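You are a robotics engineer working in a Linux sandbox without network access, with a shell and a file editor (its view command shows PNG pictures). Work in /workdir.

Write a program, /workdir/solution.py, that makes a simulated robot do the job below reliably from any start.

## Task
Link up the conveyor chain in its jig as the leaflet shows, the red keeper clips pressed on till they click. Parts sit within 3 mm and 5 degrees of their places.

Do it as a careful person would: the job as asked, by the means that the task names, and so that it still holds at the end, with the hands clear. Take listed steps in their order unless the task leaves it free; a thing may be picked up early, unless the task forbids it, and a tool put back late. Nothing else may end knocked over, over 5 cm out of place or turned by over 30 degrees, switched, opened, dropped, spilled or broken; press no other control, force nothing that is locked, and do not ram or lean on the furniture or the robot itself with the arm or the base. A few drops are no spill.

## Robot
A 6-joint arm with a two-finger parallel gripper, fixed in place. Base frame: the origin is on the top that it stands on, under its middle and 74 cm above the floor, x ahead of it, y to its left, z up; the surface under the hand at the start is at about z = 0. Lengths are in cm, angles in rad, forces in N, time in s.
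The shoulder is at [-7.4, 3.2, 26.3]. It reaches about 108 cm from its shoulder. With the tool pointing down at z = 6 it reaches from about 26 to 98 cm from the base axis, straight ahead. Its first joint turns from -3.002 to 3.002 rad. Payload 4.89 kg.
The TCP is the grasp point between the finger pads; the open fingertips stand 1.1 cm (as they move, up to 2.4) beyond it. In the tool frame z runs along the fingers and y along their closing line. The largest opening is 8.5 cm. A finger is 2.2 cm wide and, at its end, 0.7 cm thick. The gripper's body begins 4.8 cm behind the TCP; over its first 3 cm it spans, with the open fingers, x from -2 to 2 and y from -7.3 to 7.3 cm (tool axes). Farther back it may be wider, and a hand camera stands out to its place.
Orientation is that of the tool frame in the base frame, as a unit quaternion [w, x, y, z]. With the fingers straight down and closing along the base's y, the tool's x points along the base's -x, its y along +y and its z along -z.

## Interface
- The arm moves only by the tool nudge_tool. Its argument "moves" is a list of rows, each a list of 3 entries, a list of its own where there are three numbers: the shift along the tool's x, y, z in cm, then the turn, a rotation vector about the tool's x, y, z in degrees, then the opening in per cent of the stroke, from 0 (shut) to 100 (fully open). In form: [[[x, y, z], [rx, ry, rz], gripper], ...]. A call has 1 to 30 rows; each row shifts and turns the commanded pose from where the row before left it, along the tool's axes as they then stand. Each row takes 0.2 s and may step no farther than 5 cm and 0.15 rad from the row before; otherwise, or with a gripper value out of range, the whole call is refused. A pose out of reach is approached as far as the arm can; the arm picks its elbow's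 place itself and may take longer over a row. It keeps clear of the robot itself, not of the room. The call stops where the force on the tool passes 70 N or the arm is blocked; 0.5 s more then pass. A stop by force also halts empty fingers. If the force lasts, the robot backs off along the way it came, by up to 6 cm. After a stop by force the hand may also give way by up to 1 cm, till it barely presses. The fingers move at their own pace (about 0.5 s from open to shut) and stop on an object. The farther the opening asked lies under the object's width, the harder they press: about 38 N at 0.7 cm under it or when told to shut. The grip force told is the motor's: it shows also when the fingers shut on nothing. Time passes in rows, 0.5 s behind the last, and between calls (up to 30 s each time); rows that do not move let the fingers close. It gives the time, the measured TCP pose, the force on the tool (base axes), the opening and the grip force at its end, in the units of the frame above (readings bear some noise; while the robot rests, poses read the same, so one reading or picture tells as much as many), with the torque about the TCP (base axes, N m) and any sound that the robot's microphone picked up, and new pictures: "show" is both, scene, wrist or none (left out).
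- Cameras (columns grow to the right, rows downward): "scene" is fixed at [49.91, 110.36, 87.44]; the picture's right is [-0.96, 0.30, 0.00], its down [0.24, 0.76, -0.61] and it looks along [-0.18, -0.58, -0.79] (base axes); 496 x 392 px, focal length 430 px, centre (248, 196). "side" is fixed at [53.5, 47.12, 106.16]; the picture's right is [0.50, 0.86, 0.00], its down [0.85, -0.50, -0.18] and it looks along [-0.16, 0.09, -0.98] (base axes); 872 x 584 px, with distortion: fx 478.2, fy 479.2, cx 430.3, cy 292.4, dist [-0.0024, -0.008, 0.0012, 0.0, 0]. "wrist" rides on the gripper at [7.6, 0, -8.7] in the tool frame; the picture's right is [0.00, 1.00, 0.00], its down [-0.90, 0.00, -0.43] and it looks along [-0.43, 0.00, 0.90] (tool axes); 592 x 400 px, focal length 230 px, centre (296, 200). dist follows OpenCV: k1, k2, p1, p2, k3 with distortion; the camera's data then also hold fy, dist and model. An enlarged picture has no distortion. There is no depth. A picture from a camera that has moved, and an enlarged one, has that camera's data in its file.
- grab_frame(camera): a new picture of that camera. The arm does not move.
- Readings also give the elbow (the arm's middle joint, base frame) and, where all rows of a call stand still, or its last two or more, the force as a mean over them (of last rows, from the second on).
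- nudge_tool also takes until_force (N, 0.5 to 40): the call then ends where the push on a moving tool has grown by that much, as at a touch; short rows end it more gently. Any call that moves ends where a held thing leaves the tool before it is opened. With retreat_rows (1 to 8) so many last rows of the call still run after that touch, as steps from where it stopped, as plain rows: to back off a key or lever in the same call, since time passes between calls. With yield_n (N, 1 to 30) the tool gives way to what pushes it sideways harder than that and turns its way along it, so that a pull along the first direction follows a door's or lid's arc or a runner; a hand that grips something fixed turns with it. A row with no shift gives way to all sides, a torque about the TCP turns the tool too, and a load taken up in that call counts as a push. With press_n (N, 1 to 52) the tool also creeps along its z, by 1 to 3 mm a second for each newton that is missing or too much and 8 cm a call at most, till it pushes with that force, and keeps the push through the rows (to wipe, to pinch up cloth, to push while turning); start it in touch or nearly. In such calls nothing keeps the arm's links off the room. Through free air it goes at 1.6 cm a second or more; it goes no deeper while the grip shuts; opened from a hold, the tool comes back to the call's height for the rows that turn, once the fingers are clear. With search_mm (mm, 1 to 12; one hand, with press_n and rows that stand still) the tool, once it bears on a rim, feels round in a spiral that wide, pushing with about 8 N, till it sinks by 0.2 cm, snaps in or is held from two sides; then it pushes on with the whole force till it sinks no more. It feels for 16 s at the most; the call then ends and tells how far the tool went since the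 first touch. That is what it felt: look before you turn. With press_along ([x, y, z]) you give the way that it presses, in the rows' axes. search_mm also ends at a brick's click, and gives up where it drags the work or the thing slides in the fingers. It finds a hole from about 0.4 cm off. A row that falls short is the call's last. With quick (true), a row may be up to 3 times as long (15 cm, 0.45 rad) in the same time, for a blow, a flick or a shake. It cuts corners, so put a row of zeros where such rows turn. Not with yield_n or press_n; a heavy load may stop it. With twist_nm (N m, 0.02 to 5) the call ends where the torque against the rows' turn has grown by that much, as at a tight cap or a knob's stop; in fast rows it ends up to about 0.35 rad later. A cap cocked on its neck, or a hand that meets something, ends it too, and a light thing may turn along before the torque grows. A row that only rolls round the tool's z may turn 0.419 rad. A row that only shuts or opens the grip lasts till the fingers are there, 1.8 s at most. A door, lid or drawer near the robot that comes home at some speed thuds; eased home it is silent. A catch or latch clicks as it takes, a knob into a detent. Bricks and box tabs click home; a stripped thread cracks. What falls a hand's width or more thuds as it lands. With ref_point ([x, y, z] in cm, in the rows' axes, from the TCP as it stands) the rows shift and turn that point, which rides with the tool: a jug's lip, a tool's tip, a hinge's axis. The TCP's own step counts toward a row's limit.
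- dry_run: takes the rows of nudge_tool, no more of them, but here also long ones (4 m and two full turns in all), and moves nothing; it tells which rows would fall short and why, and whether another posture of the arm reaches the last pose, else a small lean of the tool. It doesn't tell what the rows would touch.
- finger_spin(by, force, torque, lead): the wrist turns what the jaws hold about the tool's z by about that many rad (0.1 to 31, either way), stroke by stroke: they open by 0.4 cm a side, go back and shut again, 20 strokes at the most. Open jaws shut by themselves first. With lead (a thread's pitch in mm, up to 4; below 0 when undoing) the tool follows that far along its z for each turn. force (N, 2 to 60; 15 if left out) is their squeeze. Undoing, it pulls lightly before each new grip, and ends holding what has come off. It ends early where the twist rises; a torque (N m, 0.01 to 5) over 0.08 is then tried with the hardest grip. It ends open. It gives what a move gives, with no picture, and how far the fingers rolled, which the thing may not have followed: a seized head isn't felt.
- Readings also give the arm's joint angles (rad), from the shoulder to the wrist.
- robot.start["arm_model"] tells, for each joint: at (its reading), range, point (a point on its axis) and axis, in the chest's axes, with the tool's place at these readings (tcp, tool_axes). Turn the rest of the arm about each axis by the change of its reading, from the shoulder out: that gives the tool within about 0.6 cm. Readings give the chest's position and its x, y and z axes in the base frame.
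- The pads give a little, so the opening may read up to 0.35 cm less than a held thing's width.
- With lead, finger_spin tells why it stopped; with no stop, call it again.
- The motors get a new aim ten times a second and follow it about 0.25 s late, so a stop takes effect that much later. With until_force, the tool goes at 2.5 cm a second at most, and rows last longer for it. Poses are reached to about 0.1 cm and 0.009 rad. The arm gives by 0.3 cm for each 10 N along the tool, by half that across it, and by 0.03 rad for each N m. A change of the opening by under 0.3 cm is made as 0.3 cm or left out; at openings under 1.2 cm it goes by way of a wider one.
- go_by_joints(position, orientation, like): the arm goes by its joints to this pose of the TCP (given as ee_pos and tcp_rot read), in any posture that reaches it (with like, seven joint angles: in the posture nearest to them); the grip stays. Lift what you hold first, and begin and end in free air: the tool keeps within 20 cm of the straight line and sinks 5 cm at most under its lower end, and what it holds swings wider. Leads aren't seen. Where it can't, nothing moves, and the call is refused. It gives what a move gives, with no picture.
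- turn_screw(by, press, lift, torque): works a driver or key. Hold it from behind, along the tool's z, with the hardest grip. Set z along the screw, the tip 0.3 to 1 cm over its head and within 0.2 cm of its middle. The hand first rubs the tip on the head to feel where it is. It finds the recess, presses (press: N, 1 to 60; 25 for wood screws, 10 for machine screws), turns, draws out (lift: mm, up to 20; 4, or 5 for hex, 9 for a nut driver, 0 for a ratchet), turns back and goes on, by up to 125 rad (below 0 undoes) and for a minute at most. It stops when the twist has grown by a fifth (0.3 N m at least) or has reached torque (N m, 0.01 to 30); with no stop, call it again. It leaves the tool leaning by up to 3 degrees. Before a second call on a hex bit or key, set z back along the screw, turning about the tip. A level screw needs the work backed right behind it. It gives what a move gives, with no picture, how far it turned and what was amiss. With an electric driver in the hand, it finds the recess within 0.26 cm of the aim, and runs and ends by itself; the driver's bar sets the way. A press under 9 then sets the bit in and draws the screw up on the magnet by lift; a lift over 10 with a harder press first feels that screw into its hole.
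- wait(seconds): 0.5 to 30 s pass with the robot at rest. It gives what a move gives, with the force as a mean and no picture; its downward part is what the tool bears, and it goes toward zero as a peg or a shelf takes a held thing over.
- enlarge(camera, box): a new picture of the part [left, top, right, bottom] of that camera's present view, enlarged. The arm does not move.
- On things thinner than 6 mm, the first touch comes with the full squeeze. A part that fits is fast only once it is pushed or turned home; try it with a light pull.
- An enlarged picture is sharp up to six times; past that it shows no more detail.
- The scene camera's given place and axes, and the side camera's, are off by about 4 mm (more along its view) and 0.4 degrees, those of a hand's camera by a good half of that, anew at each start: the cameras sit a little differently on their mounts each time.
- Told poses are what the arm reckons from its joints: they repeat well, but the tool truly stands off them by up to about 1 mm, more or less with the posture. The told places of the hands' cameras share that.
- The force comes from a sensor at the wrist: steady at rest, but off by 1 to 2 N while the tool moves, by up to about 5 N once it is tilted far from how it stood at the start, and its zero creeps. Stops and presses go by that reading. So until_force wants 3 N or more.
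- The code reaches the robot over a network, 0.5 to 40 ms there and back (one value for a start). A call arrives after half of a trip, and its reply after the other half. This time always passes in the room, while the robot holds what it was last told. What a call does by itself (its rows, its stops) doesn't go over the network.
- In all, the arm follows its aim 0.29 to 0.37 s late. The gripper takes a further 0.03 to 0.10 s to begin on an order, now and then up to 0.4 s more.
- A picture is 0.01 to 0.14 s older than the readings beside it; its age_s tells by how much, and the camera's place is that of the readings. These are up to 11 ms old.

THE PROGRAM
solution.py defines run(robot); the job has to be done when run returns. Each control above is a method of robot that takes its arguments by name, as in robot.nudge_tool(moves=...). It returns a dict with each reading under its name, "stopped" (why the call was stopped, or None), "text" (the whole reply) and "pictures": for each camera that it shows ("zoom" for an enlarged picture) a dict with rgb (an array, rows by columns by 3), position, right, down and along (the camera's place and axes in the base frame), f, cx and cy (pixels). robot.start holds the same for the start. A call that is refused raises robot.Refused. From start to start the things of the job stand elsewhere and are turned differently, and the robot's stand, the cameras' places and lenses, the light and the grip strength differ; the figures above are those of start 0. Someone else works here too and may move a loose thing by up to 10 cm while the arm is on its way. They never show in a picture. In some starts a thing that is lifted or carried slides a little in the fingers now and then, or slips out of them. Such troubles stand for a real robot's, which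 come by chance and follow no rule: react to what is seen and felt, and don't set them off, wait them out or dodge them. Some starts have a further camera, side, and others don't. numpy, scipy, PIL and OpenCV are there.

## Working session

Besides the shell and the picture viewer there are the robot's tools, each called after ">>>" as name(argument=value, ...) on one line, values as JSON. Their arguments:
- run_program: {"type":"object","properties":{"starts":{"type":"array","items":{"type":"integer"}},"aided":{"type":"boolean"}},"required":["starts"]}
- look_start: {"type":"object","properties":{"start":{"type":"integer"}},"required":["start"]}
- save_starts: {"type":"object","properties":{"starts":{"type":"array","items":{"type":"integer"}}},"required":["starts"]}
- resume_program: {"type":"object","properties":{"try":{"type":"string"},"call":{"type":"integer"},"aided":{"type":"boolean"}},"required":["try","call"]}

Start 0 reads:
time: 0.0
ee_pos: [7.42, 64.26, 26.25]
tcp_rot: [0.0, 0.001, 1.0, 0.0]
wrist_force: [0.0, 0.0, 0.0]
ft_torque: [0.0, 0.0, 0.0]
width: 8.52
grasp_force: 0.1
joint angles: [1.339, 0.401, 0.0, 1.56, 1.963, 1.571, 1.34]
elbow: [9.11, 16.3, 65.4]
chest position: [0.01, 0.01, 26.31]
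chest axes: [[1.0, -0.0002, 0.0], [0.0002, 1.0, 0.0], [0.0, 0.0, 1.0]]
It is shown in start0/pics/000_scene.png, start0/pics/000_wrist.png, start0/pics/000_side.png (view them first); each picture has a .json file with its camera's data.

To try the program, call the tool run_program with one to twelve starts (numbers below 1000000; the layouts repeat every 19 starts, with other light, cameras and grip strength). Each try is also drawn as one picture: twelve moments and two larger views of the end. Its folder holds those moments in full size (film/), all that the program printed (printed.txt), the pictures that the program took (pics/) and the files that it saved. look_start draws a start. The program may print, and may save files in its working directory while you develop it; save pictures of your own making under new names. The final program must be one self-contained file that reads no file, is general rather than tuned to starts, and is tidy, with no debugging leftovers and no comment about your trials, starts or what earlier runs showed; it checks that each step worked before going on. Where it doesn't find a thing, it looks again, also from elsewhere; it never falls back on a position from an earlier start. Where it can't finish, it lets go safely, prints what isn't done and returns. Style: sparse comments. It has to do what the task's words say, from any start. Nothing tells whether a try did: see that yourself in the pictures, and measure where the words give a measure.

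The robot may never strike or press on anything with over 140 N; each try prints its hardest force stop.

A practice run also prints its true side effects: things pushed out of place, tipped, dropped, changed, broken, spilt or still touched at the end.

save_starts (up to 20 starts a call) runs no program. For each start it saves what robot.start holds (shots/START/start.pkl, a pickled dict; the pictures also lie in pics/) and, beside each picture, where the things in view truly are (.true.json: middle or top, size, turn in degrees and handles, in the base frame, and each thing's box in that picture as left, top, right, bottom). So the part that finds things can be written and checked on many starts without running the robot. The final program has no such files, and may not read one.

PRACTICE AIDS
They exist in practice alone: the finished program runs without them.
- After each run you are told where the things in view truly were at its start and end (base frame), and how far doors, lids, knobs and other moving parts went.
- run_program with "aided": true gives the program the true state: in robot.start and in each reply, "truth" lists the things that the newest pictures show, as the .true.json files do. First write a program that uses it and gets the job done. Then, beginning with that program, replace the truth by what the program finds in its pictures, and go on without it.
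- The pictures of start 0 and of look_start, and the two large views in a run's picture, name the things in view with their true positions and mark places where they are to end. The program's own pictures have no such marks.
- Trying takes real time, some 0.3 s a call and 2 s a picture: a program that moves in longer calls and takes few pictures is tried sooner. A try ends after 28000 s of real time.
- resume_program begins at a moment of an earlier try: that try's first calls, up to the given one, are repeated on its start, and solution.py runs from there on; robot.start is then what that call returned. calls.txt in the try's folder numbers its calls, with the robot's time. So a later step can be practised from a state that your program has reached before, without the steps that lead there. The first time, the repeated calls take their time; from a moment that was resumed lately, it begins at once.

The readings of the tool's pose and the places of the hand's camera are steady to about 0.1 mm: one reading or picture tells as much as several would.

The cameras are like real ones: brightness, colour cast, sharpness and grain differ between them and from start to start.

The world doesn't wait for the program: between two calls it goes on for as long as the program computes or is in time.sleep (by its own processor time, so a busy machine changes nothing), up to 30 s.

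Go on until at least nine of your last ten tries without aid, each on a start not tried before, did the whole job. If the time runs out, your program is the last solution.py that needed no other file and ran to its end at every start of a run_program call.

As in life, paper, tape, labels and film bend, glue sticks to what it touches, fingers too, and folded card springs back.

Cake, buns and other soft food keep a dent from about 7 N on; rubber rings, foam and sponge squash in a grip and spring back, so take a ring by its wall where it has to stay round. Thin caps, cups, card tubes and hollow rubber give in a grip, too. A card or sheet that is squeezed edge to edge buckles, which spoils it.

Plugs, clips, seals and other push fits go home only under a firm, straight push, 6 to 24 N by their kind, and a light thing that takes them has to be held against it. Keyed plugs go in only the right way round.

```bash
cd /workdir; ls -laR . | head -50; for f in start0/pics/*.json; do echo $f; cat $f; echo; done
```

```text
.:
total 16
drwxr-xr-x  4 agent agent 4096 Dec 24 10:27 .
drwxr-xr-x 22 root  root  4096 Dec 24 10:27 ..
drwxr-xr-x  2 agent agent 4096 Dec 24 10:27 pics
drwxr-xr-x  3 agent agent 4096 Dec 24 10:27 start0

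./pics:
total 8
drwxr-xr-x 2 agent agent 4096 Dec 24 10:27 .
drwxr-xr-x 4 agent agent 4096 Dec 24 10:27 ..

./start0:
total 12
drwxr-xr-x 3 agent agent 4096 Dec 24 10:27 .
drwxr-xr-x 4 agent agent 4096 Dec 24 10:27 ..
drwxr-xr-x 2 agent agent 4096 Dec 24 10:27 pics

./start0/pics:
total 1456
drwxr-xr-x 2 agent agent   4096 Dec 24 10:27 .
drwxr-xr-x 3 agent agent   4096 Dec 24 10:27 ..
-rw-r--r-- 1 agent agent    195 Jan  1  1970 000_scene.json
-rw-r--r-- 1 agent agent 304332 Jan  1  1970 000_scene.png
-rw-r--r-- 1 agent agent    269 Jan  1  1970 000_side.json
-rw-r--r-- 1 agent agent 763044 Jan  1  1970 000_side.png
-rw-r--r-- 1 agent agent    193 Jan  1  1970 000_wrist.json
-rw-r--r-- 1 agent agent 396676 Jan  1  1970 000_wrist.png
start0/pics/000_scene.json
{"position": [49.91, 110.36, 87.44], "right": [-0.9551, 0.2962, 0.0], "down": [0.2351, 0.758, -0.6084], "along": [-0.1802, -0.5811, -0.7936], "f": 429.8, "cx": 248.0, "cy": 196.0, "age_s": 0.085}
start0/pics/000_side.json
{"position": [53.5, 47.12, 106.16], "right": [0.5047, 0.8633, 0.0], "down": [0.8488, -0.4962, -0.1828], "along": [-0.1578, 0.0922, -0.9832], "f": 478.2, "cx": 430.3, "cy": 292.4, "fy": 479.2, "dist": [-0.0024, -0.008, 0.0012, 0.0, 0], "model": "radial", "age_s": 0.089}
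start0/pics/000_wrist.json
{"position": [-0.11, 64.27, 34.98], "right": [0.0013, 1.0, 0.0002], "down": [0.9032, -0.0013, 0.4293], "along": [0.4293, -0.0004, -0.9032], "f": 229.9, "cx": 296.0, "cy": 200.0, "age_s": 0.116}
```

View /workdir/start0/pics/000_scene.png

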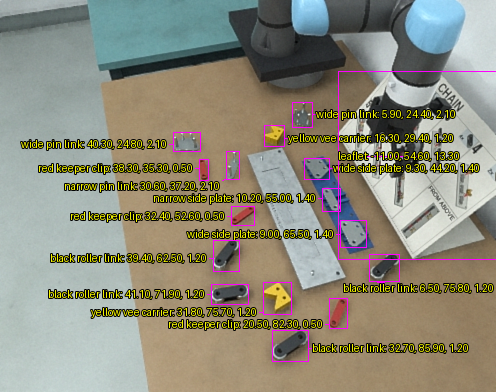

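View /workdir/start0/pics/000_wrist.png

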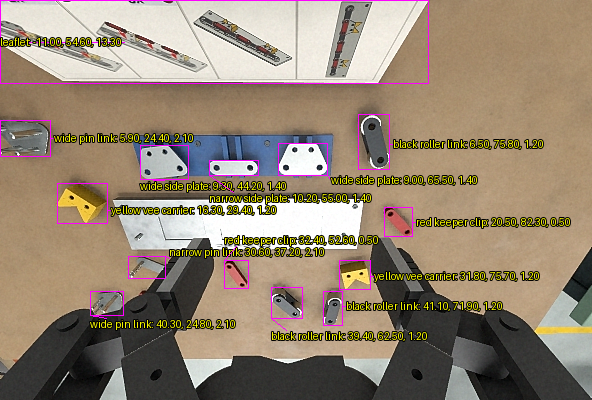

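View /workdir/start0/pics/000_side.png

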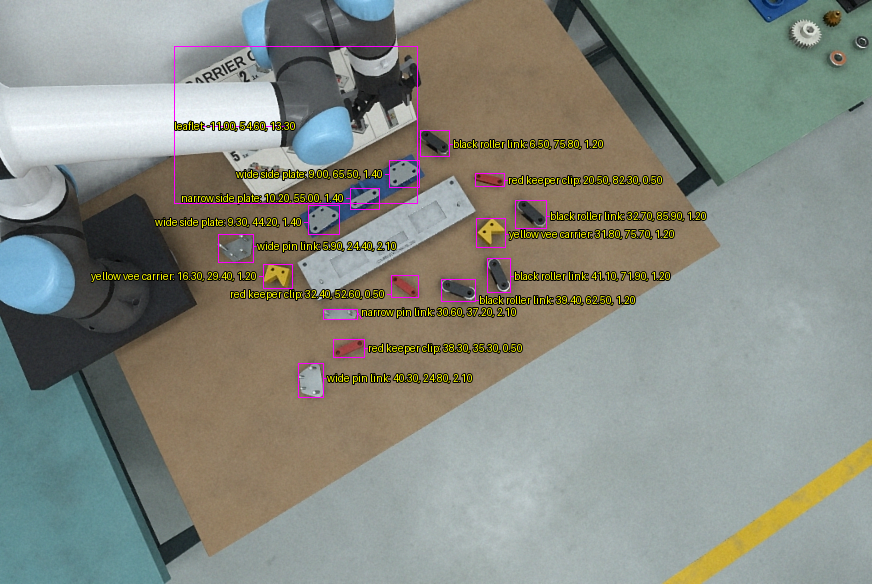

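>>> save_starts(starts=[0,1,2,3,4,5,6,7,8,9,10,11,12,13,14,15,16,17,18])

```text
shots/0: start.pkl, pics/000_scene.true.json, pics/000_wrist.true.json, pics/000_side.true.json
shots/1: start.pkl, pics/000_scene.true.json, pics/000_wrist.true.json, pics/000_side.true.json
shots/2: start.pkl, pics/000_scene.true.json, pics/000_wrist.true.json, pics/000_side.true.json
shots/3: start.pkl, pics/000_scene.true.json, pics/000_wrist.true.json, pics/000_side.true.json
shots/4: start.pkl, pics/000_scene.true.json, pics/000_wrist.true.json, pics/000_side.true.json
shots/5: start.pkl, pics/000_scene.true.json, pics/000_wrist.true.json, pics/000_side.true.json
shots/6: start.pkl, pics/000_scene.true.json, pics/000_wrist.true.json, pics/000_side.true.json
shots/7: start.pkl, pics/000_scene.true.json, pics/000_wrist.true.json, pics/000_side.true.json
shots/8: start.pkl, pics/000_scene.true.json, pics/000_wrist.true.json, pics/000_side.true.json
shots/9: start.pkl, pics/000_scene.true.json, pics/000_wrist.true.json, pics/000_side.true.json
shots/10: start.pkl, pics/000_scene.true.json, pics/000_wrist.true.json, pics/000_side.true.json
shots/11: start.pkl, pics/000_scene.true.json, pics/000_wrist.true.json, pics/000_side.true.json
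shots/12: start.pkl, pics/000_scene.true.json, pics/000_wrist.true.json, pics/000_side.true.json
shots/13: start.pkl, pics/000_scene.true.json, pics/000_wrist.true.json, pics/000_side.true.json
shots/14: start.pkl, pics/000_scene.true.json, pics/000_wrist.true.json, pics/000_side.true.json
shots/15: start.pkl, pics/000_scene.true.json, pics/000_wrist.true.json, pics/000_side.true.json
shots/16: start.pkl, pics/000_scene.true.json, pics/000_wrist.true.json, pics/000_side.true.json
shots/17: start.pkl, pics/000_scene.true.json, pics/000_wrist.true.json, pics/000_side.true.json
shots/18: start.pkl, pics/000_scene.true.json, pics/000_wrist.true.json, pics/000_side.true.json
```

```bash
cd /workdir; nproc; free -g; python3 -c "import sys,numpy,scipy,cv2,PIL;print(sys.version,numpy.__version__,scipy.__version__,cv2.__version__,PIL.__version__)"; pip list 2>/dev/null
```

```text
2
               total        used        free      shared  buff/cache   available
Mem:               3           0           3           0           0           3
Swap:              0           0           0
3.13.15 (main, Aug  5 2026, 12:25:43) [GCC 15.3.0] 2.3.5 1.16.1 4.12.0 12.3.0
```

```bash
cd /workdir; ls shots/0 shots/0/pics; cat shots/0/pics/000_side.true.json; echo; python3 -c "
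import pickle
d=pickle.load(open('shots/0/start.pkl','rb'))
for k,v in d.items():
    if k=='pictures':
        for c,p in v.items(): print(c,{a:(b if a!='rgb' else b.shape) for a,b in p.items()})
    else: print(k,v)
"
```

```text
shots/0:
pics
start.pkl

shots/0/pics:
000_scene.json
000_scene.png
000_scene.true.json
000_side.json
000_side.png
000_side.true.json
000_wrist.json
000_wrist.png
000_wrist.true.json
{"time_s": 0.0, "things": [{"name": "wide pin link", "centre": [40.3, 24.8, 2.1], "size": [7.4, 4.7, 4.2], "yaw": 160.0, "tilt": 0, "foot_top_z": [0.0, 4.2], "box": [298, 363, 323, 397]}, {"name": "wide side plate", "centre": [9.3, 44.2, 1.4], "size": [7.4, 4.7, 0.4], "yaw": 96.0, "tilt": 0, "foot_top_z": [1.2, 1.6], "box": [308, 205, 339, 234]}, {"name": "narrow pin link", "centre": [30.6, 37.2, 2.1], "size": [7.4, 2.3, 4.2], "yaw": 59.0, "tilt": 0, "foot_top_z": [0.0, 4.2], "box": [323, 309, 357, 319]}, {"name": "narrow side plate", "centre": [10.2, 55.0, 1.4], "size": [7.4, 2.3, 0.4], "yaw": 90.0, "tilt": 0, "foot_top_z": [1.2, 1.6], "box": [350, 188, 379, 209]}, {"name": "wide pin link", "centre": [5.9, 24.4, 2.1], "size": [7.4, 4.7, 4.2], "yaw": -95.0, "tilt": 0, "foot_top_z": [0.0, 4.2], "box": [218, 234, 253, 262]}, {"name": "wide side plate", "centre": [9.0, 65.5, 1.4], "size": [7.4, 4.7, 0.4], "yaw": 90.0, "tilt": 0, "foot_top_z": [1.2, 1.6], "box": [389, 160, 419, 187]}, {"name": "black roller link", "centre": [32.7, 85.9, 1.2], "size": [7.9, 2.9, 2.4], "yaw": -165.0, "tilt": 0, "foot_top_z": [0.0, 2.4], "box": [515, 200, 546, 228]}, {"name": "black roller link", "centre": [39.4, 62.5, 1.2], "size": [7.9, 2.9, 2.4], "yaw": 39.0, "tilt": 0, "foot_top_z": [0.0, 2.4], "box": [441, 279, 475, 301]}, {"name": "black roller link", "centre": [41.1, 71.9, 1.2],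 "size": [7.9, 2.9, 2.4], "yaw": 173.0, "tilt": 0, "foot_top_z": [0.0, 2.4], "box": [487, 258, 510, 292]}, {"name": "black roller link", "centre": [6.5, 75.8, 1.2], "size": [7.9, 2.9, 2.4], "yaw": -158.0, "tilt": 0, "foot_top_z": [0.0, 2.4], "box": [420, 130, 449, 156]}, {"name": "yellow vee carrier", "centre": [16.3, 29.4, 1.2], "size": [4.8, 4.0, 2.4], "yaw": -134.0, "tilt": 0, "foot_top_z": [0.0, 2.4], "box": [263, 264, 292, 288]}, {"name": "yellow vee carrier", "centre": [31.8, 75.7, 1.2], "size": [4.8, 4.0, 2.4], "yaw": -75.0, "tilt": 0, "foot_top_z": [0.0, 2.4], "box": [476, 218, 505, 247]}, {"name": "red keeper clip", "centre": [32.4, 52.6, 0.5], "size": [6.9, 1.8, 0.9], "yaw": 24.0, "tilt": 0, "foot_top_z": [0.0, 0.9], "box": [391, 275, 418, 297]}, {"name": "red keeper clip", "centre": [38.3, 35.3, 0.5], "size": [6.9, 1.8, 0.9], "yaw": 83.0, "tilt": 0, "foot_top_z": [0.0, 0.9], "box": [333, 339, 364, 357]}, {"name": "red keeper clip", "centre": [20.5, 82.3, 0.5], "size": [6.9, 1.8, 0.9], "yaw": 45.0, "tilt": 0, "foot_top_z": [0.0, 0.9], "box": [475, 173, 504, 186]}, {"name": "leaflet", "centre": [-11.0, 54.6, 13.3], "size": [42.0, 19.3, 26.5], "yaw": 89.0, "tilt": 0, "foot_top_z": [0.0, 26.5], "box": [174, 46, 417, 203]}]}
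stopped None
text time: 0.0
ee_pos: [7.42, 64.26, 26.25]
tcp_rot: [0.0, 0.001, 1.0, 0.0]
wrist_force: [0.0, 0.0, 0.0]
ft_torque: [0.0, 0.0, 0.0]
width: 8.52
grasp_force: 0.1
joint angles: [1.339, 0.401, 0.0, 1.56, 1.963, 1.571, 1.34]
elbow: [9.11, 16.3, 65.4]
chest position: [0.01, 0.01, 26.31]
chest axes: [[1.0, -0.0002, 0.0], [0.0002, 1.0, 0.0], [0.0, 0.0, 1.0]]
time 0.0
ee_pos [7.42, 64.26, 26.25]
tcp_rot [0.0, 0.001, 1.0, 0.0]
wrist_force [0.0, 0.0, 0.0]
ft_torque [0.0, 0.0, 0.0]
width 8.52
grasp_force 0.1
joint angles [1.339, 0.401, 0.0, 1.56, 1.963, 1.571, 1.34]
elbow [9.11, 16.3, 65.4]
chest position [0.01, 0.01, 26.31]
chest axes [[1.0, -0.0002, 0.0], [0.0002, 1.0, 0.0], [0.0, 0.0, 1.0]]
scene {'position': array([ 49.91, 110.36,  87.44]), 'right': array([-0.9551,  0.2962,  0.    ]), 'down': array([ 0.2351,  0.758 , -0.6084]), 'along': array([-0.1802, -0.5811, -0.7936]), 'f': 429.8, 'cx': 248.0, 'cy': 196.0, 'age_s': 0.085, 'rgb': (392, 496, 3)}
wrist {'position': array([-0.11, 64.27, 34.98]), 'right': array([1.3e-03, 1.0e+00, 2.0e-04]), 'down': array([ 0.9032, -0.0013,  0.4293]), 'along': array([ 4.293e-01, -4.000e-04, -9.032e-01]), 'f': 229.9, 'cx': 296.0, 'cy': 200.0, 'age_s': 0.116, 'rgb': (400, 592, 3)}
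side {'position': array([ 53.5 ,  47.12, 106.16]), 'right': array([0.5047, 0.8633, 0.    ]), 'down': array([ 0.8488, -0.4962, -0.1828]), 'along': array([-0.1578,  0.0922, -0.9832]), 'f': 478.2, 'cx': 430.3, 'cy': 292.4, 'fy': 479.2, 'dist': array([-0.0024, -0.008 ,  0.0012,  0.    ,  0.    ]), 'model': 'radial', 'age_s': 0.089, 'rgb': (584, 872, 3)}
arm_model {'at': [1.33902, 0.40177, 0.0, 1.56032, 1.9628, 1.57097, 1.34006], 'range': [[-2.96706, 2.96706], [-1.65806, 1.95477], [0.0, 0.0], [0.03491, 2.86234], [-1.15192, 4.76475], [-2.96706, 2.96706], [-3.05433, 3.05433]], 'point': [[6.0, 0.0, 0.0], [-7.43, 3.17, 0.0], [-7.43, 3.17, 0.0], [9.14, 16.34, 39.12], [17.46, 51.6, 24.17], [5.1, 54.52, 24.17], [7.4, 64.26, 14.18]], 'axis': [[0.0, 0.0, 1.0], [-0.9733, 0.2297, 0.0], [0.0, 0.0, 0.0], [-0.9733, 0.2297, 0.0], [0.9733, -0.2297, 0.0], [-0.2297, -0.9733, -0.0007], [0.0003, 0.0007, -1.0]], 'slides': [False, False, False, False, False, False, False], 'tcp': [7.4, 64.27, -0.03], 'tool_axes': [[-1.0, 0.001, -0.0003], [0.001, 1.0, 0.0007], [0.0003, 0.0007, -1.0]]}
```

```bash
cd /workdir; python3 -c "
import pickle,json
for s in range(19):
    d=pickle.load(open(f'shots/{s}/start.pkl','rb'))
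    print(s,d['ee_pos'],d['tcp_rot'],list(d['pictures']), [ (p['rgb'].shape, round(p['f'])) for p in d['pictures'].values()])
"

```

```text
0 [7.42, 64.26, 26.25] [0.0, 0.001, 1.0, 0.0] ['scene', 'wrist', 'side'] [((392, 496, 3), 430), ((400, 592, 3), 230), ((584, 872, 3), 478)]
1 [38.52, -49.26, 29.54] [0.0, 0.0, 1.0, 0.0] ['scene', 'wrist', 'side'] [((392, 496, 3), 538), ((400, 592, 3), 230), ((584, 872, 3), 662)]
2 [47.27, -17.79, 29.01] [0.0, 0.0, 1.0, -0.001] ['scene', 'wrist', 'side'] [((392, 496, 3), 423), ((400, 592, 3), 230), ((584, 872, 3), 674)]
3 [33.67, 33.32, 43.29] [0.0, -0.001, 1.0, 0.0] ['scene', 'wrist', 'side'] [((392, 496, 3), 538), ((400, 592, 3), 230), ((584, 872, 3), 525)]
4 [44.45, -14.56, 31.29] [0.0, 0.001, 1.0, 0.0] ['scene', 'wrist', 'side'] [((392, 496, 3), 441), ((400, 592, 3), 230), ((584, 872, 3), 657)]
5 [0.23, 64.65, 35.15] [0.0, 0.0, 1.0, 0.0] ['scene', 'wrist', 'side'] [((392, 496, 3), 448), ((400, 592, 3), 230), ((584, 872, 3), 586)]
6 [30.79, -37.6, 33.17] [0.0, 0.0, 1.0, 0.0] ['scene', 'wrist', 'side'] [((392, 496, 3), 444), ((400, 592, 3), 230), ((584, 872, 3), 503)]
7 [-0.68, 47.38, 35.33] [0.0, 0.001, 1.0, 0.0] ['scene', 'wrist', 'side'] [((392, 496, 3), 538), ((400, 592, 3), 230), ((584, 872, 3), 595)]
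8 [60.46, -17.65, 32.64] [0.0, 0.0, 1.0, 0.0] ['scene', 'wrist', 'side'] [((392, 496, 3), 447), ((400, 592, 3), 230), ((584, 872, 3), 787)]
9 [30.86, -45.47, 28.96] [0.0, 0.0, 1.0, 0.0] ['scene', 'wrist', 'side'] [((392, 496, 3), 502), ((400, 592, 3), 230), ((584, 872, 3), 787)]
10 [41.33, 34.99, 30.1] [0.0, 0.0, 1.0, 0.0] ['scene', 'wrist', 'side'] [((392, 496, 3), 415), ((400, 592, 3), 230), ((584, 872, 3), 582)]
11 [41.05, -41.95, 31.88] [0.0, -0.001, 1.0, 0.0] ['scene', 'wrist', 'side'] [((392, 496, 3), 428), ((400, 592, 3), 230), ((584, 872, 3), 721)]
12 [52.78, 16.32, 32.81] [0.001, -0.001, 1.0, 0.0] ['scene', 'wrist', 'side'] [((392, 496, 3), 406), ((400, 592, 3), 230), ((584, 872, 3), 518)]
13 [37.94, -34.74, 28.61] [0.0, 0.0, 1.0, 0.0] ['scene', 'wrist', 'side'] [((392, 496, 3), 390), ((400, 592, 3), 230), ((584, 872, 3), 787)]
14 [18.94, -38.96, 33.29] [-0.001, -0.001, 1.0, 0.0] ['scene', 'wrist', 'side'] [((392, 496, 3), 416), ((400, 592, 3), 230), ((584, 872, 3), 544)]
15 [50.04, -6.04, 30.66] [-0.001, 0.0, 1.0, 0.0] ['scene', 'wrist', 'side'] [((392, 496, 3), 464), ((400, 592, 3), 230), ((584, 872, 3), 555)]
16 [58.13, -7.74, 26.39] [0.0, 0.0, 1.0, 0.0] ['scene', 'wrist', 'side'] [((392, 496, 3), 430), ((400, 592, 3), 230), ((584, 872, 3), 706)]
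17 [-7.46, 56.51, 29.39] [0.0, 0.0, 1.0, 0.0] ['scene', 'wrist', 'side'] [((392, 496, 3), 488), ((400, 592, 3), 230), ((584, 872, 3), 614)]
18 [38.54, -19.86, 30.38] [0.0, 0.0, 1.0, 0.001] ['scene', 'wrist', 'side'] [((392, 496, 3), 538), ((400, 592, 3), 230), ((584, 872, 3), 589)]
```

```bash
cd /workdir; mkdir -p tmp; python3 -c "
import pickle,json,numpy as np
from PIL import Image,ImageDraw
for cam,(w,h),n in (('scene',(496,392),4),('wrist',(592,400),3)):
  for part,rng in enumerate((range(0,12),range(12,19))):
    rng=list(rng)
    W=Image.new('RGB',(w*n,h*((len(rng)+n-1)//n)))
    for i,s in enumerate(rng):
        d=pickle.load(open(f'shots/{s}/start.pkl','rb'))
        im=Image.fromarray(d['pictures'][cam]['rgb']); ImageDraw.Draw(im).text((3,3),str(s),fill=(255,0,0))
        W.paste(im,((i%n)*w,(i//n)*h))
    W.save(f'tmp/{cam}{part}.png')
"

```

```text
(no output)
```

View /workdir/tmp/scene0.png

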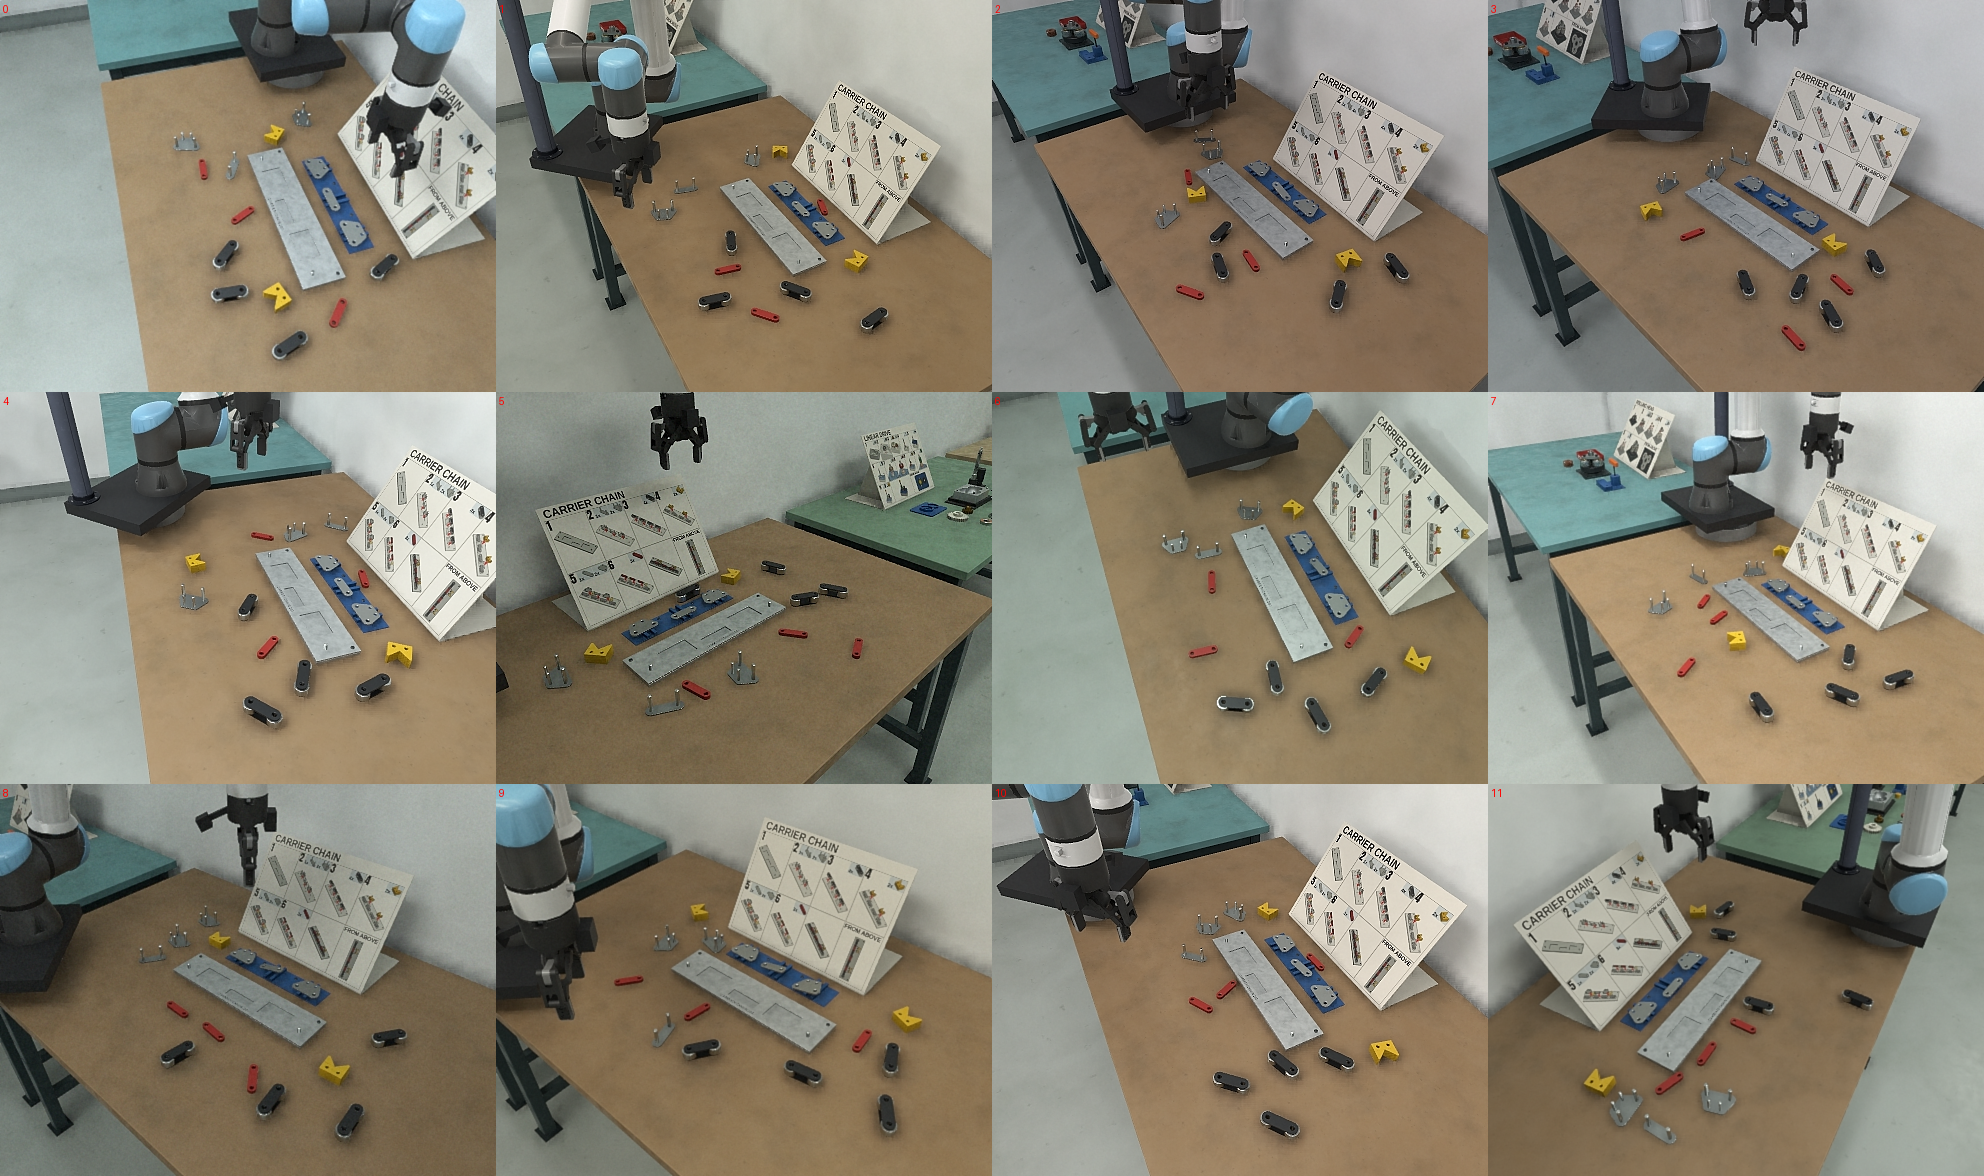

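View /workdir/tmp/scene1.png

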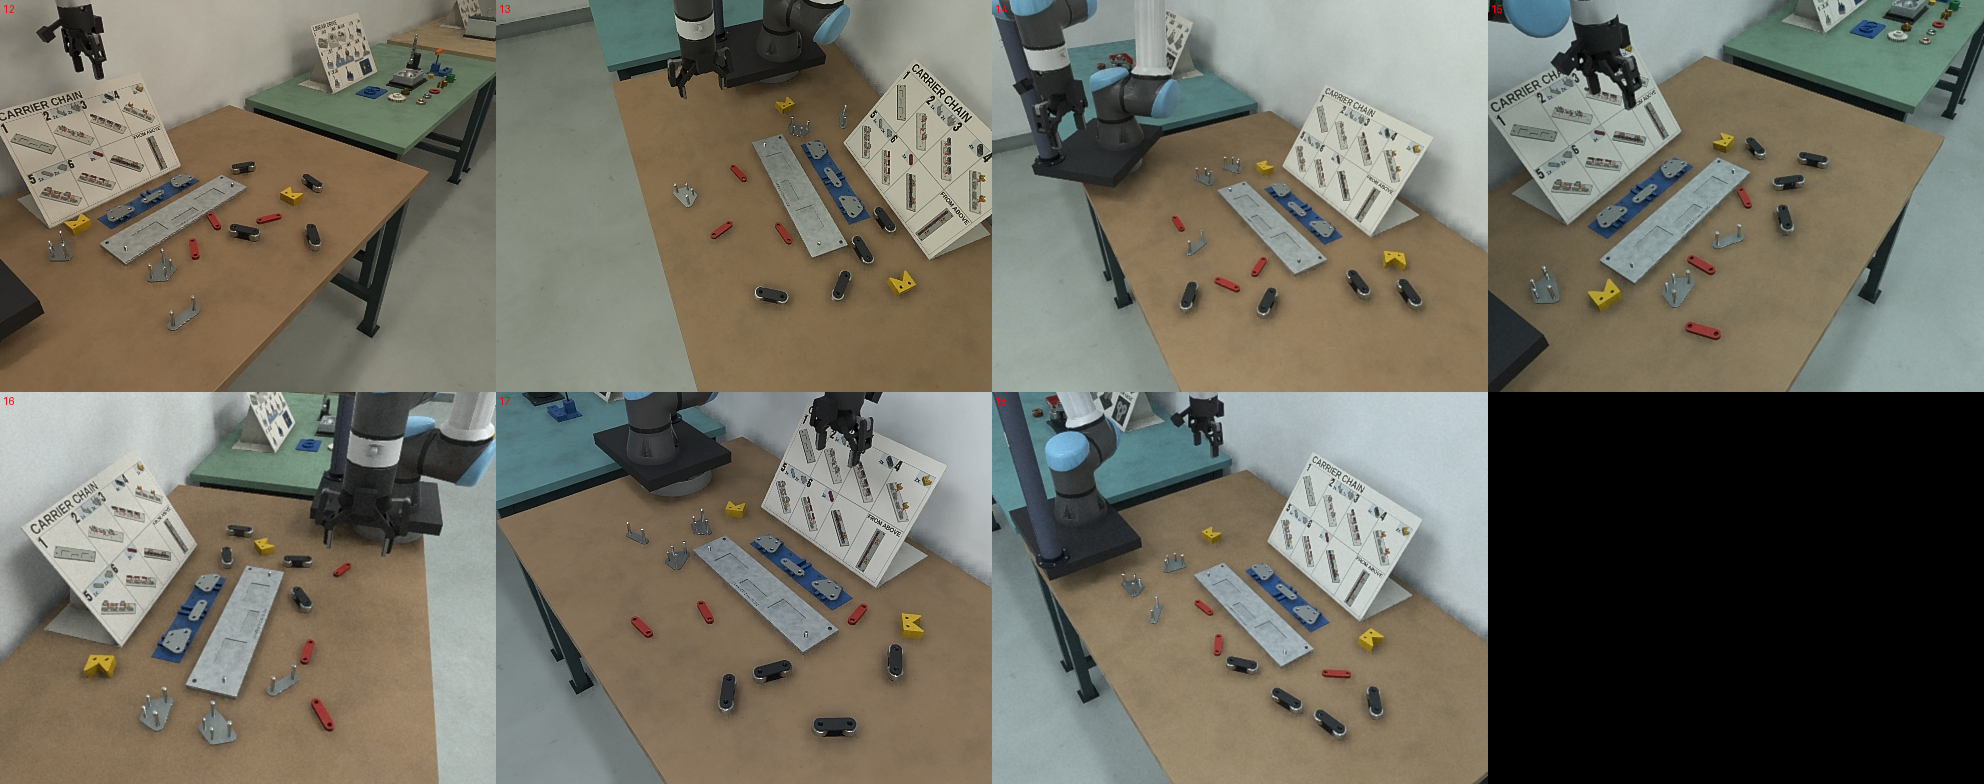

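```bash
cd /workdir; python3 -c "
import json,glob
for s in range(19):
    th={}
    for f in glob.glob(f'shots/{s}/pics/*.true.json'):
        for t in json.load(open(f))['things']:
            th[(t['name'],tuple(t['centre']))]=t
    print(s,len(th),[ (t['name'][:8],t['centre'],t['yaw']) for t in th.values() if 'plate' in t['name'] or 'leaf' in t['name']], set(t['name'] for t in th.values())-{'wide pin link','wide side plate','narrow pin link','narrow side plate','black roller link','yellow vee carrier','red keeper clip','leaflet'})
"
cat > solution.py <<'E'
import numpy as np
from PIL import Image
def run(robot):
    p=robot.start['pictures']['scene']
    r=robot.enlarge(camera='scene',box=[280,30,470,215])
    print(r['text']); z=r['pictures']['zoom']; print(z['rgb'].shape,{k:v for k,v in z.items() if k!='rgb'})
    for i,b in enumerate([[290,50,370,130],[340,70,420,150],[385,90,465,170],[275,100,355,180],[320,120,400,200],[350,135,430,215]]):
        r=robot.enlarge(camera='scene',box=b)
        print(r['pictures']['zoom']['rgb'].shape)
    r=robot.enlarge(camera='wrist',box=[200,100,400,300])
    z=r['pictures']['zoom'];print(z['rgb'].shape,{k:v for k,v in z.items() if k!='rgb'})
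    r=robot.enlarge(camera='wrist',box=[0,0,592,400])
    z=r['pictures']['zoom'];print(z['rgb'].shape,{k:v for k,v in z.items() if k!='rgb'})
    r=robot.enlarge(camera='wrist',box=[100,100,400,150])
    z=r['pictures']['zoom'];print(z['rgb'].shape,{k:v for k,v in z.items() if k!='rgb'})
    print([m for m in dir(robot)])
E
```

```text
0 16 [('wide sid', [9.3, 44.2, 1.4], 96.0), ('narrow s', [10.2, 55.0, 1.4], 90.0), ('wide sid', [9.0, 65.5, 1.4], 90.0), ('leaflet', [-11.0, 54.6, 13.3], 89.0)] set()
1 15 [('wide sid', [60.5, -2.5, 1.4], -45.0), ('narrow s', [67.0, -10.7, 1.4], -45.0), ('wide sid', [75.3, -17.3, 1.4], -45.0)] set()
2 16 [('wide sid', [44.5, 1.0, 1.4], 0.0), ('narrow s', [56.5, -0.5, 1.4], -1.0), ('wide sid', [65.5, 1.0, 1.4], 0.0), ('leaflet', [63.4, 17.2, 13.3], -1.0)] set()
3 16 [('wide sid', [34.2, 28.6, 1.4], 45.0), ('narrow s', [41.8, 35.5, 1.4], 49.0), ('wide sid', [49.1, 43.5, 1.4], 45.0), ('leaflet', [29.0, 51.1, 13.3], 45.0)] set()
4 15 [('wide sid', [60.5, -2.5, 1.4], -45.0), ('narrow s', [67.5, -10.6, 1.4], -46.0), ('wide sid', [75.3, -17.3, 1.4], -45.0)] set()
5 16 [('wide sid', [8.1, 44.2, 1.4], 92.0), ('narrow s', [10.2, 55.0, 1.4], 90.0), ('wide sid', [9.0, 65.5, 1.4], 90.0), ('leaflet', [-10.7, 55.5, 13.3], 92.0)] set()
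6 15 [('wide sid', [44.5, 1.0, 1.4], 0.0), ('narrow s', [53.5, 1.6, 1.4], 2.0), ('wide sid', [65.5, 1.0, 1.4], 0.0)] set()
7 16 [('wide sid', [8.9, 44.6, 1.4], 85.0), ('narrow s', [10.5, 54.7, 1.4], 90.0), ('wide sid', [8.5, 65.5, 1.4], 81.0), ('leaflet', [-9.9, 55.0, 13.3], 90.0)] set()
8 16 [('wide sid', [60.5, -2.5, 1.4], -45.0), ('narrow s', [67.1, -8.5, 1.4], -43.0), ('wide sid', [75.3, -17.3, 1.4], -45.0), ('leaflet', [80.7, 2.8, 13.3], -47.0)] set()
9 15 [('wide sid', [60.5, -2.5, 1.4], -45.0), ('narrow s', [66.4, -9.2, 1.4], -45.0), ('wide sid', [73.9, -16.6, 1.4], -43.0)] set()
10 15 [('wide sid', [2.1, 61.3, 1.4], 40.0), ('narrow s', [10.3, 68.0, 1.4], 54.0), ('wide sid', [17.6, 75.5, 1.4], 40.0)] set()
11 16 [('wide sid', [65.5, -41.0, 1.4], -180.0), ('narrow s', [55.1, -39.1, 1.4], -178.0), ('wide sid', [44.4, -41.6, 1.4], 175.0), ('leaflet', [54.3, -56.9, 13.3], -177.0)] set()
12 16 [('wide sid', [44.5, 1.0, 1.4], 0.0), ('narrow s', [54.8, 0.1, 1.4], 2.0), ('wide sid', [65.5, 1.0, 1.4], 0.0), ('leaflet', [51.2, 18.6, 13.3], -1.0)] set()
13 15 [('wide sid', [44.2, -3.7, 1.4], -2.0), ('narrow s', [55.1, -4.3, 1.4], 4.0), ('wide sid', [65.5, -4.0, 1.4], 0.0)] set()
14 15 [('wide sid', [60.8, -1.8, 1.4], -53.0), ('narrow s', [67.0, -10.7, 1.4], -45.0), ('wide sid', [75.3, -17.3, 1.4], -45.0)] set()
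15 16 [('wide sid', [44.8, -3.3, 1.4], -2.0), ('narrow s', [54.5, -4.8, 1.4], 0.0), ('wide sid', [65.5, -4.0, 1.4], 0.0), ('leaflet', [58.3, 13.8, 13.3], 3.0)] set()
16 15 [('wide sid', [65.1, -40.7, 1.4], -176.0), ('narrow s', [55.0, -39.8, 1.4], 180.0), ('wide sid', [44.3, -41.7, 1.4], 175.0)] set()
17 16 [('wide sid', [-1.0, 44.0, 1.4], 91.0), ('narrow s', [0.4, 54.6, 1.4], 91.0), ('wide sid', [-1.2, 65.2, 1.4], 91.0), ('leaflet', [-20.3, 49.8, 13.3], 91.0)] set()
18 15 [('wide sid', [41.6, -44.4, 1.4], -96.0), ('narrow s', [41.4, -55.2, 1.4], -86.0), ('wide sid', [40.8, -65.0, 1.4], -87.0)] set()
```

>>> run_program(starts=[3], aided=true)

```text
start 3: the program ran to its end; ended at 0 s after 10 calls; force stops 0; side effects: none; picture: runs/002_start3/film.png
truly, at the start (base frame, cm): wide pin link middle [34.7, 3.9, 2.1], turned 145.0 degrees; wide side plate middle [34.2, 28.6, 1.4], turned 45.0 degrees; narrow pin link middle [21.1, 24.4, 2.1], turned 57.0 degrees; narrow side plate middle [41.8, 35.5, 1.4], turned 49.0 degrees; wide pin link middle [27.4, 17.4, 2.1], turned 159.0 degrees; wide side plate middle [49.1, 43.5, 1.4], turned 45.0 degrees; black roller link middle [81.6, 46.6, 1.2], turned 20.0 degrees; black roller link middle [73.3, 28.1, 1.2], turned 18.0 degrees; black roller link middle [65.1, 58.5, 1.2], turned -168.0 degrees; black roller link middle [74.0, 40.2, 1.2], turned 159.0 degrees; yellow vee carrier middle [47.9, 2.0, 1.2], turned -62.0 degrees; yellow vee carrier middle [59.1, 49.5, 1.2], turned 36.0 degrees; red keeper clip middle [55.9, 13.9, 0.5], turned 124.0 degrees; red keeper clip middle [71.6, 50.1, 0.5], turned -143.0 degrees; red keeper clip middle [87.2, 38.4, 0.5], turned -143.0 degrees;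 leaflet middle [29.0, 51.1, 13.3], turned 45.0 degrees
truly, at the end (base frame, cm): wide pin link middle [34.7, 3.9, 2.1], turned 145.0 degrees; wide side plate middle [34.2, 28.6, 1.4], turned 45.0 degrees; narrow pin link middle [21.1, 24.4, 2.1], turned 57.0 degrees; narrow side plate middle [41.8, 35.5, 1.4], turned 49.0 degrees; wide pin link middle [27.4, 17.4, 2.1], turned 159.0 degrees; wide side plate middle [49.1, 43.5, 1.4], turned 45.0 degrees; black roller link middle [81.6, 46.6, 1.2], turned 20.0 degrees; black roller link middle [73.3, 28.1, 1.2], turned 18.0 degrees; black roller link middle [65.1, 58.5, 1.2], turned -168.0 degrees; black roller link middle [74.0, 40.2, 1.2], turned 159.0 degrees; yellow vee carrier middle [47.9, 2.0, 1.2], turned -62.0 degrees; yellow vee carrier middle [59.1, 49.5, 1.2], turned 36.0 degrees; red keeper clip middle [55.9, 13.9, 0.5], turned 124.0 degrees; red keeper clip middle [71.6, 50.1, 0.5], turned -143.0 degrees; red keeper clip middle [87.2, 38.4, 0.5], turned -143.0 degrees; leaflet middle [29.0, 51.1, 13.3], turned 45.0 degrees
2.12 times; it has an f, cx and cy of its own
(392, 496, 3) {'position': array([158.33,  29.9 ,  91.95]), 'right': array([-0.0519,  0.9987,  0.    ]), 'down': array([ 0.6028,  0.0313, -0.7973]), 'along': array([-0.7962, -0.0414, -0.6036]), 'f': 1141.0, 'cx': -21.1, 'cy': 351.7, 'age_s': 0.024}
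(392, 496, 3)
(392, 496, 3)
(392, 496, 3)
(392, 496, 3)
(392, 496, 3)
(392, 496, 3)
(400, 592, 3) {'position': array([26.2 , 33.33, 51.97]), 'right': array([-6.e-04,  1.e+00,  7.e-04]), 'down': array([9.031e-01, 2.000e-04, 4.294e-01]), 'along': array([ 4.294e-01,  8.000e-04, -9.031e-01]), 'f': 459.8, 'cx': 288.0, 'cy': 200.0, 'age_s': 0.041}
(400, 592, 3) {'position': array([26.2 , 33.33, 51.97]), 'right': array([-5.e-04,  1.e+00,  6.e-04]), 'down': array([9.031e-01, 2.000e-04, 4.294e-01]), 'along': array([ 4.294e-01,  7.000e-04, -9.031e-01]), 'f': 229.9, 'cx': 296.0, 'cy': 200.0, 'age_s': 0.024}
(400, 592, 3) {'position': array([26.2 , 33.32, 51.97]), 'right': array([-5.e-04,  1.e+00,  6.e-04]), 'down': array([9.031e-01, 2.000e-04, 4.294e-01]), 'along': array([ 4.294e-01,  7.000e-04, -9.031e-01]), 'f': 453.7, 'cx': 386.8, 'cy': 348.0, 'age_s': 0.041}
['Refused', '__class__', '__delattr__', '__dict__', '__dir__', '__doc__', '__eq__', '__firstlineno__', '__format__', '__ge__', '__getattr__', '__getattribute__', '__getstate__', '__gt__', '__hash__', '__init__', '__init_subclass__', '__le__', '__lt__', '__module__', '__ne__', '__new__', '__reduce__', '__reduce_ex__', '__repr__', '__setattr__', '__sizeof__', '__static_attributes__', '__str__', '__subclasshook__', '__weakref__', '_answer', '_n', 'start']
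```

```bash
cd /workdir; ls -R runs/002_start3; cat runs/002_start3/printed.txt | head -30; cat runs/002_start3/calls.txt
```

```text
runs/002_start3:
calls.txt
film
film.png
pics
printed.txt
solution.py

runs/002_start3/film:
00_0s.png
01_0s.png
02_0s.png
03_0s.png
04_0s.png
05_0s.png
06_0s.png
07_0s.png
08_0s.png
09_0s.png
10_0s.png
11_0s.png

runs/002_start3/pics:
000_scene.json
000_scene.png
000_side.json
000_side.png
000_wrist.json
000_wrist.png
001_zoom.json
001_zoom.png
002_zoom.json
002_zoom.png
003_zoom.json
003_zoom.png
004_zoom.json
004_zoom.png
005_zoom.json
005_zoom.png
006_zoom.json
006_zoom.png
007_zoom.json
007_zoom.png
008_zoom.json
008_zoom.png
009_zoom.json
009_zoom.png
010_zoom.json
010_zoom.png
2.12 times; it has an f, cx and cy of its own
(392, 496, 3) {'position': array([158.33,  29.9 ,  91.95]), 'right': array([-0.0519,  0.9987,  0.    ]), 'down': array([ 0.6028,  0.0313, -0.7973]), 'along': array([-0.7962, -0.0414, -0.6036]), 'f': 1141.0, 'cx': -21.1, 'cy': 351.7, 'age_s': 0.024}
(392, 496, 3)
(392, 496, 3)
(392, 496, 3)
(392, 496, 3)
(392, 496, 3)
(392, 496, 3)
(400, 592, 3) {'position': array([26.2 , 33.33, 51.97]), 'right': array([-6.e-04,  1.e+00,  7.e-04]), 'down': array([9.031e-01, 2.000e-04, 4.294e-01]), 'along': array([ 4.294e-01,  8.000e-04, -9.031e-01]), 'f': 459.8, 'cx': 288.0, 'cy': 200.0, 'age_s': 0.041}
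(400, 592, 3) {'position': array([26.2 , 33.33, 51.97]), 'right': array([-5.e-04,  1.e+00,  6.e-04]), 'down': array([9.031e-01, 2.000e-04, 4.294e-01]), 'along': array([ 4.294e-01,  7.000e-04, -9.031e-01]), 'f': 229.9, 'cx': 296.0, 'cy': 200.0, 'age_s': 0.024}
(400, 592, 3) {'position': array([26.2 , 33.32, 51.97]), 'right': array([-5.e-04,  1.e+00,  6.e-04]), 'down': array([9.031e-01, 2.000e-04, 4.294e-01]), 'along': array([ 4.294e-01,  7.000e-04, -9.031e-01]), 'f': 453.7, 'cx': 386.8, 'cy': 348.0, 'age_s': 0.041}
['Refused', '__class__', '__delattr__', '__dict__', '__dir__', '__doc__', '__eq__', '__firstlineno__', '__format__', '__ge__', '__getattr__', '__getattribute__', '__getstate__', '__gt__', '__hash__', '__init__', '__init_subclass__', '__le__', '__lt__', '__module__', '__ne__', '__new__', '__reduce__', '__reduce_ex__', '__repr__', '__setattr__', '__sizeof__', '__static_attributes__', '__str__', '__subclasshook__', '__weakref__', '_answer', '_n', 'start']
1 0.1 s enlarge
2 0.1 s enlarge
3 0.1 s enlarge
4 0.2 s enlarge
5 0.2 s enlarge
6 0.3 s enlarge
7 0.3 s enlarge
8 0.3 s enlarge
9 0.4 s enlarge
10 0.4 s enlarge
```

View /workdir/runs/002_start3/film.png

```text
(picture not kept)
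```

```bash
cd /workdir; cat > lib0.py <<'E'
import numpy as np, pickle
from scipy.spatial.transform import Rotation as Rot
def qR(q): return Rot.from_quat([q[1],q[2],q[3],q[0]]).as_matrix()
def Rz(a): return Rot.from_euler('z',a).as_matrix()
DOWN=np.diag([-1.,1,-1])
def down(yaw,pitch=0): return Rz(yaw)@DOWN@Rot.from_euler('y',pitch).as_matrix()
CAM=np.array([7.6,0,-8.7])
class Arm:
    def __init__(s,robot):
        s.r=robot; s.last=robot.start; s.g=100
    @property
    def p(s): return np.array(s.last['ee_pos'])
    @property
    def R(s): return qR(s.last['tcp_rot'])
    def go(s,p,R=None,g=None,step=4.,**kw):
        p=np.array(p,float); R=s.R if R is None else R
        if g is not None: s.g=g
        p0,R0=s.p,s.R
        rv=Rot.from_matrix(R0.T@R).as_rotvec()
        n=int(max(1,np.ceil(np.linalg.norm(p-p0)/step),np.ceil(np.linalg.norm(rv)/0.14)))
        rows=[]
        for i in range(n):
            Ri=R0@Rot.from_rotvec(rv*i/n).as_matrix()
            rows.append([list(map(float,Ri.T@(p-p0)/n)),list(map(float,np.degrees(rv/n))),float(s.g)])
        for i in range(0,n,30):
            s.last=s.r.nudge_tool(moves=rows[i:i+30],**kw)
        return s.last
    def zoom(s,X,z):
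        c=s.r.grab_frame(camera='wrist')['pictures']['wrist']
        u,v=proj(c,X)
        w,h=296/z,200/z
        u=np.clip(u,w,592-w);v=np.clip(v,h,400-h)
        return s.r.enlarge(camera='wrist',box=[float(u-w),float(v-h),float(u+w),float(v+h)])['pictures']['zoom']
def proj(c,X):
    d=np.array(X)-c['position']
    z=d@c['along']
    return np.stack([c['cx']+c['f']*(d@c['right'])/z,c['cy']+c['f']*(d@c['down'])/z],-1)
E
cat lib0.py > solution.py; cat >> solution.py <<'E'
def run(robot):
    a=Arm(robot)
    print(robot.start['truth'] if 'truth' in robot.start else None)
    # start 12: leaflet at 51.2,18.6, faces -y
    L=np.array([51.2,16.6,13.3])
    R=down(np.pi/2,np.radians(0))
    yaw=np.pi/2
    for pitch in (0.5,):
        R=down(yaw,pitch)
        print(R)
        al=R@np.array([-0.43,0,0.9])
        print(al)
        cam=L-al*33
        r=a.go(cam-R@CAM,R,show='wrist'); print(r['text'])
    c=r['pictures']['wrist']
    for box in ([100,60,492,340],):
        robot.enlarge(camera='wrist',box=box)
    u0,u1=140,452
    for j in range(2):
        for i in range(4):
            l=u0+i*78; t=120+j*85
            robot.enlarge(camera='wrist',box=[l-25,t-5,l+78+25,t+90])
E
```

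```text
(no output)
```

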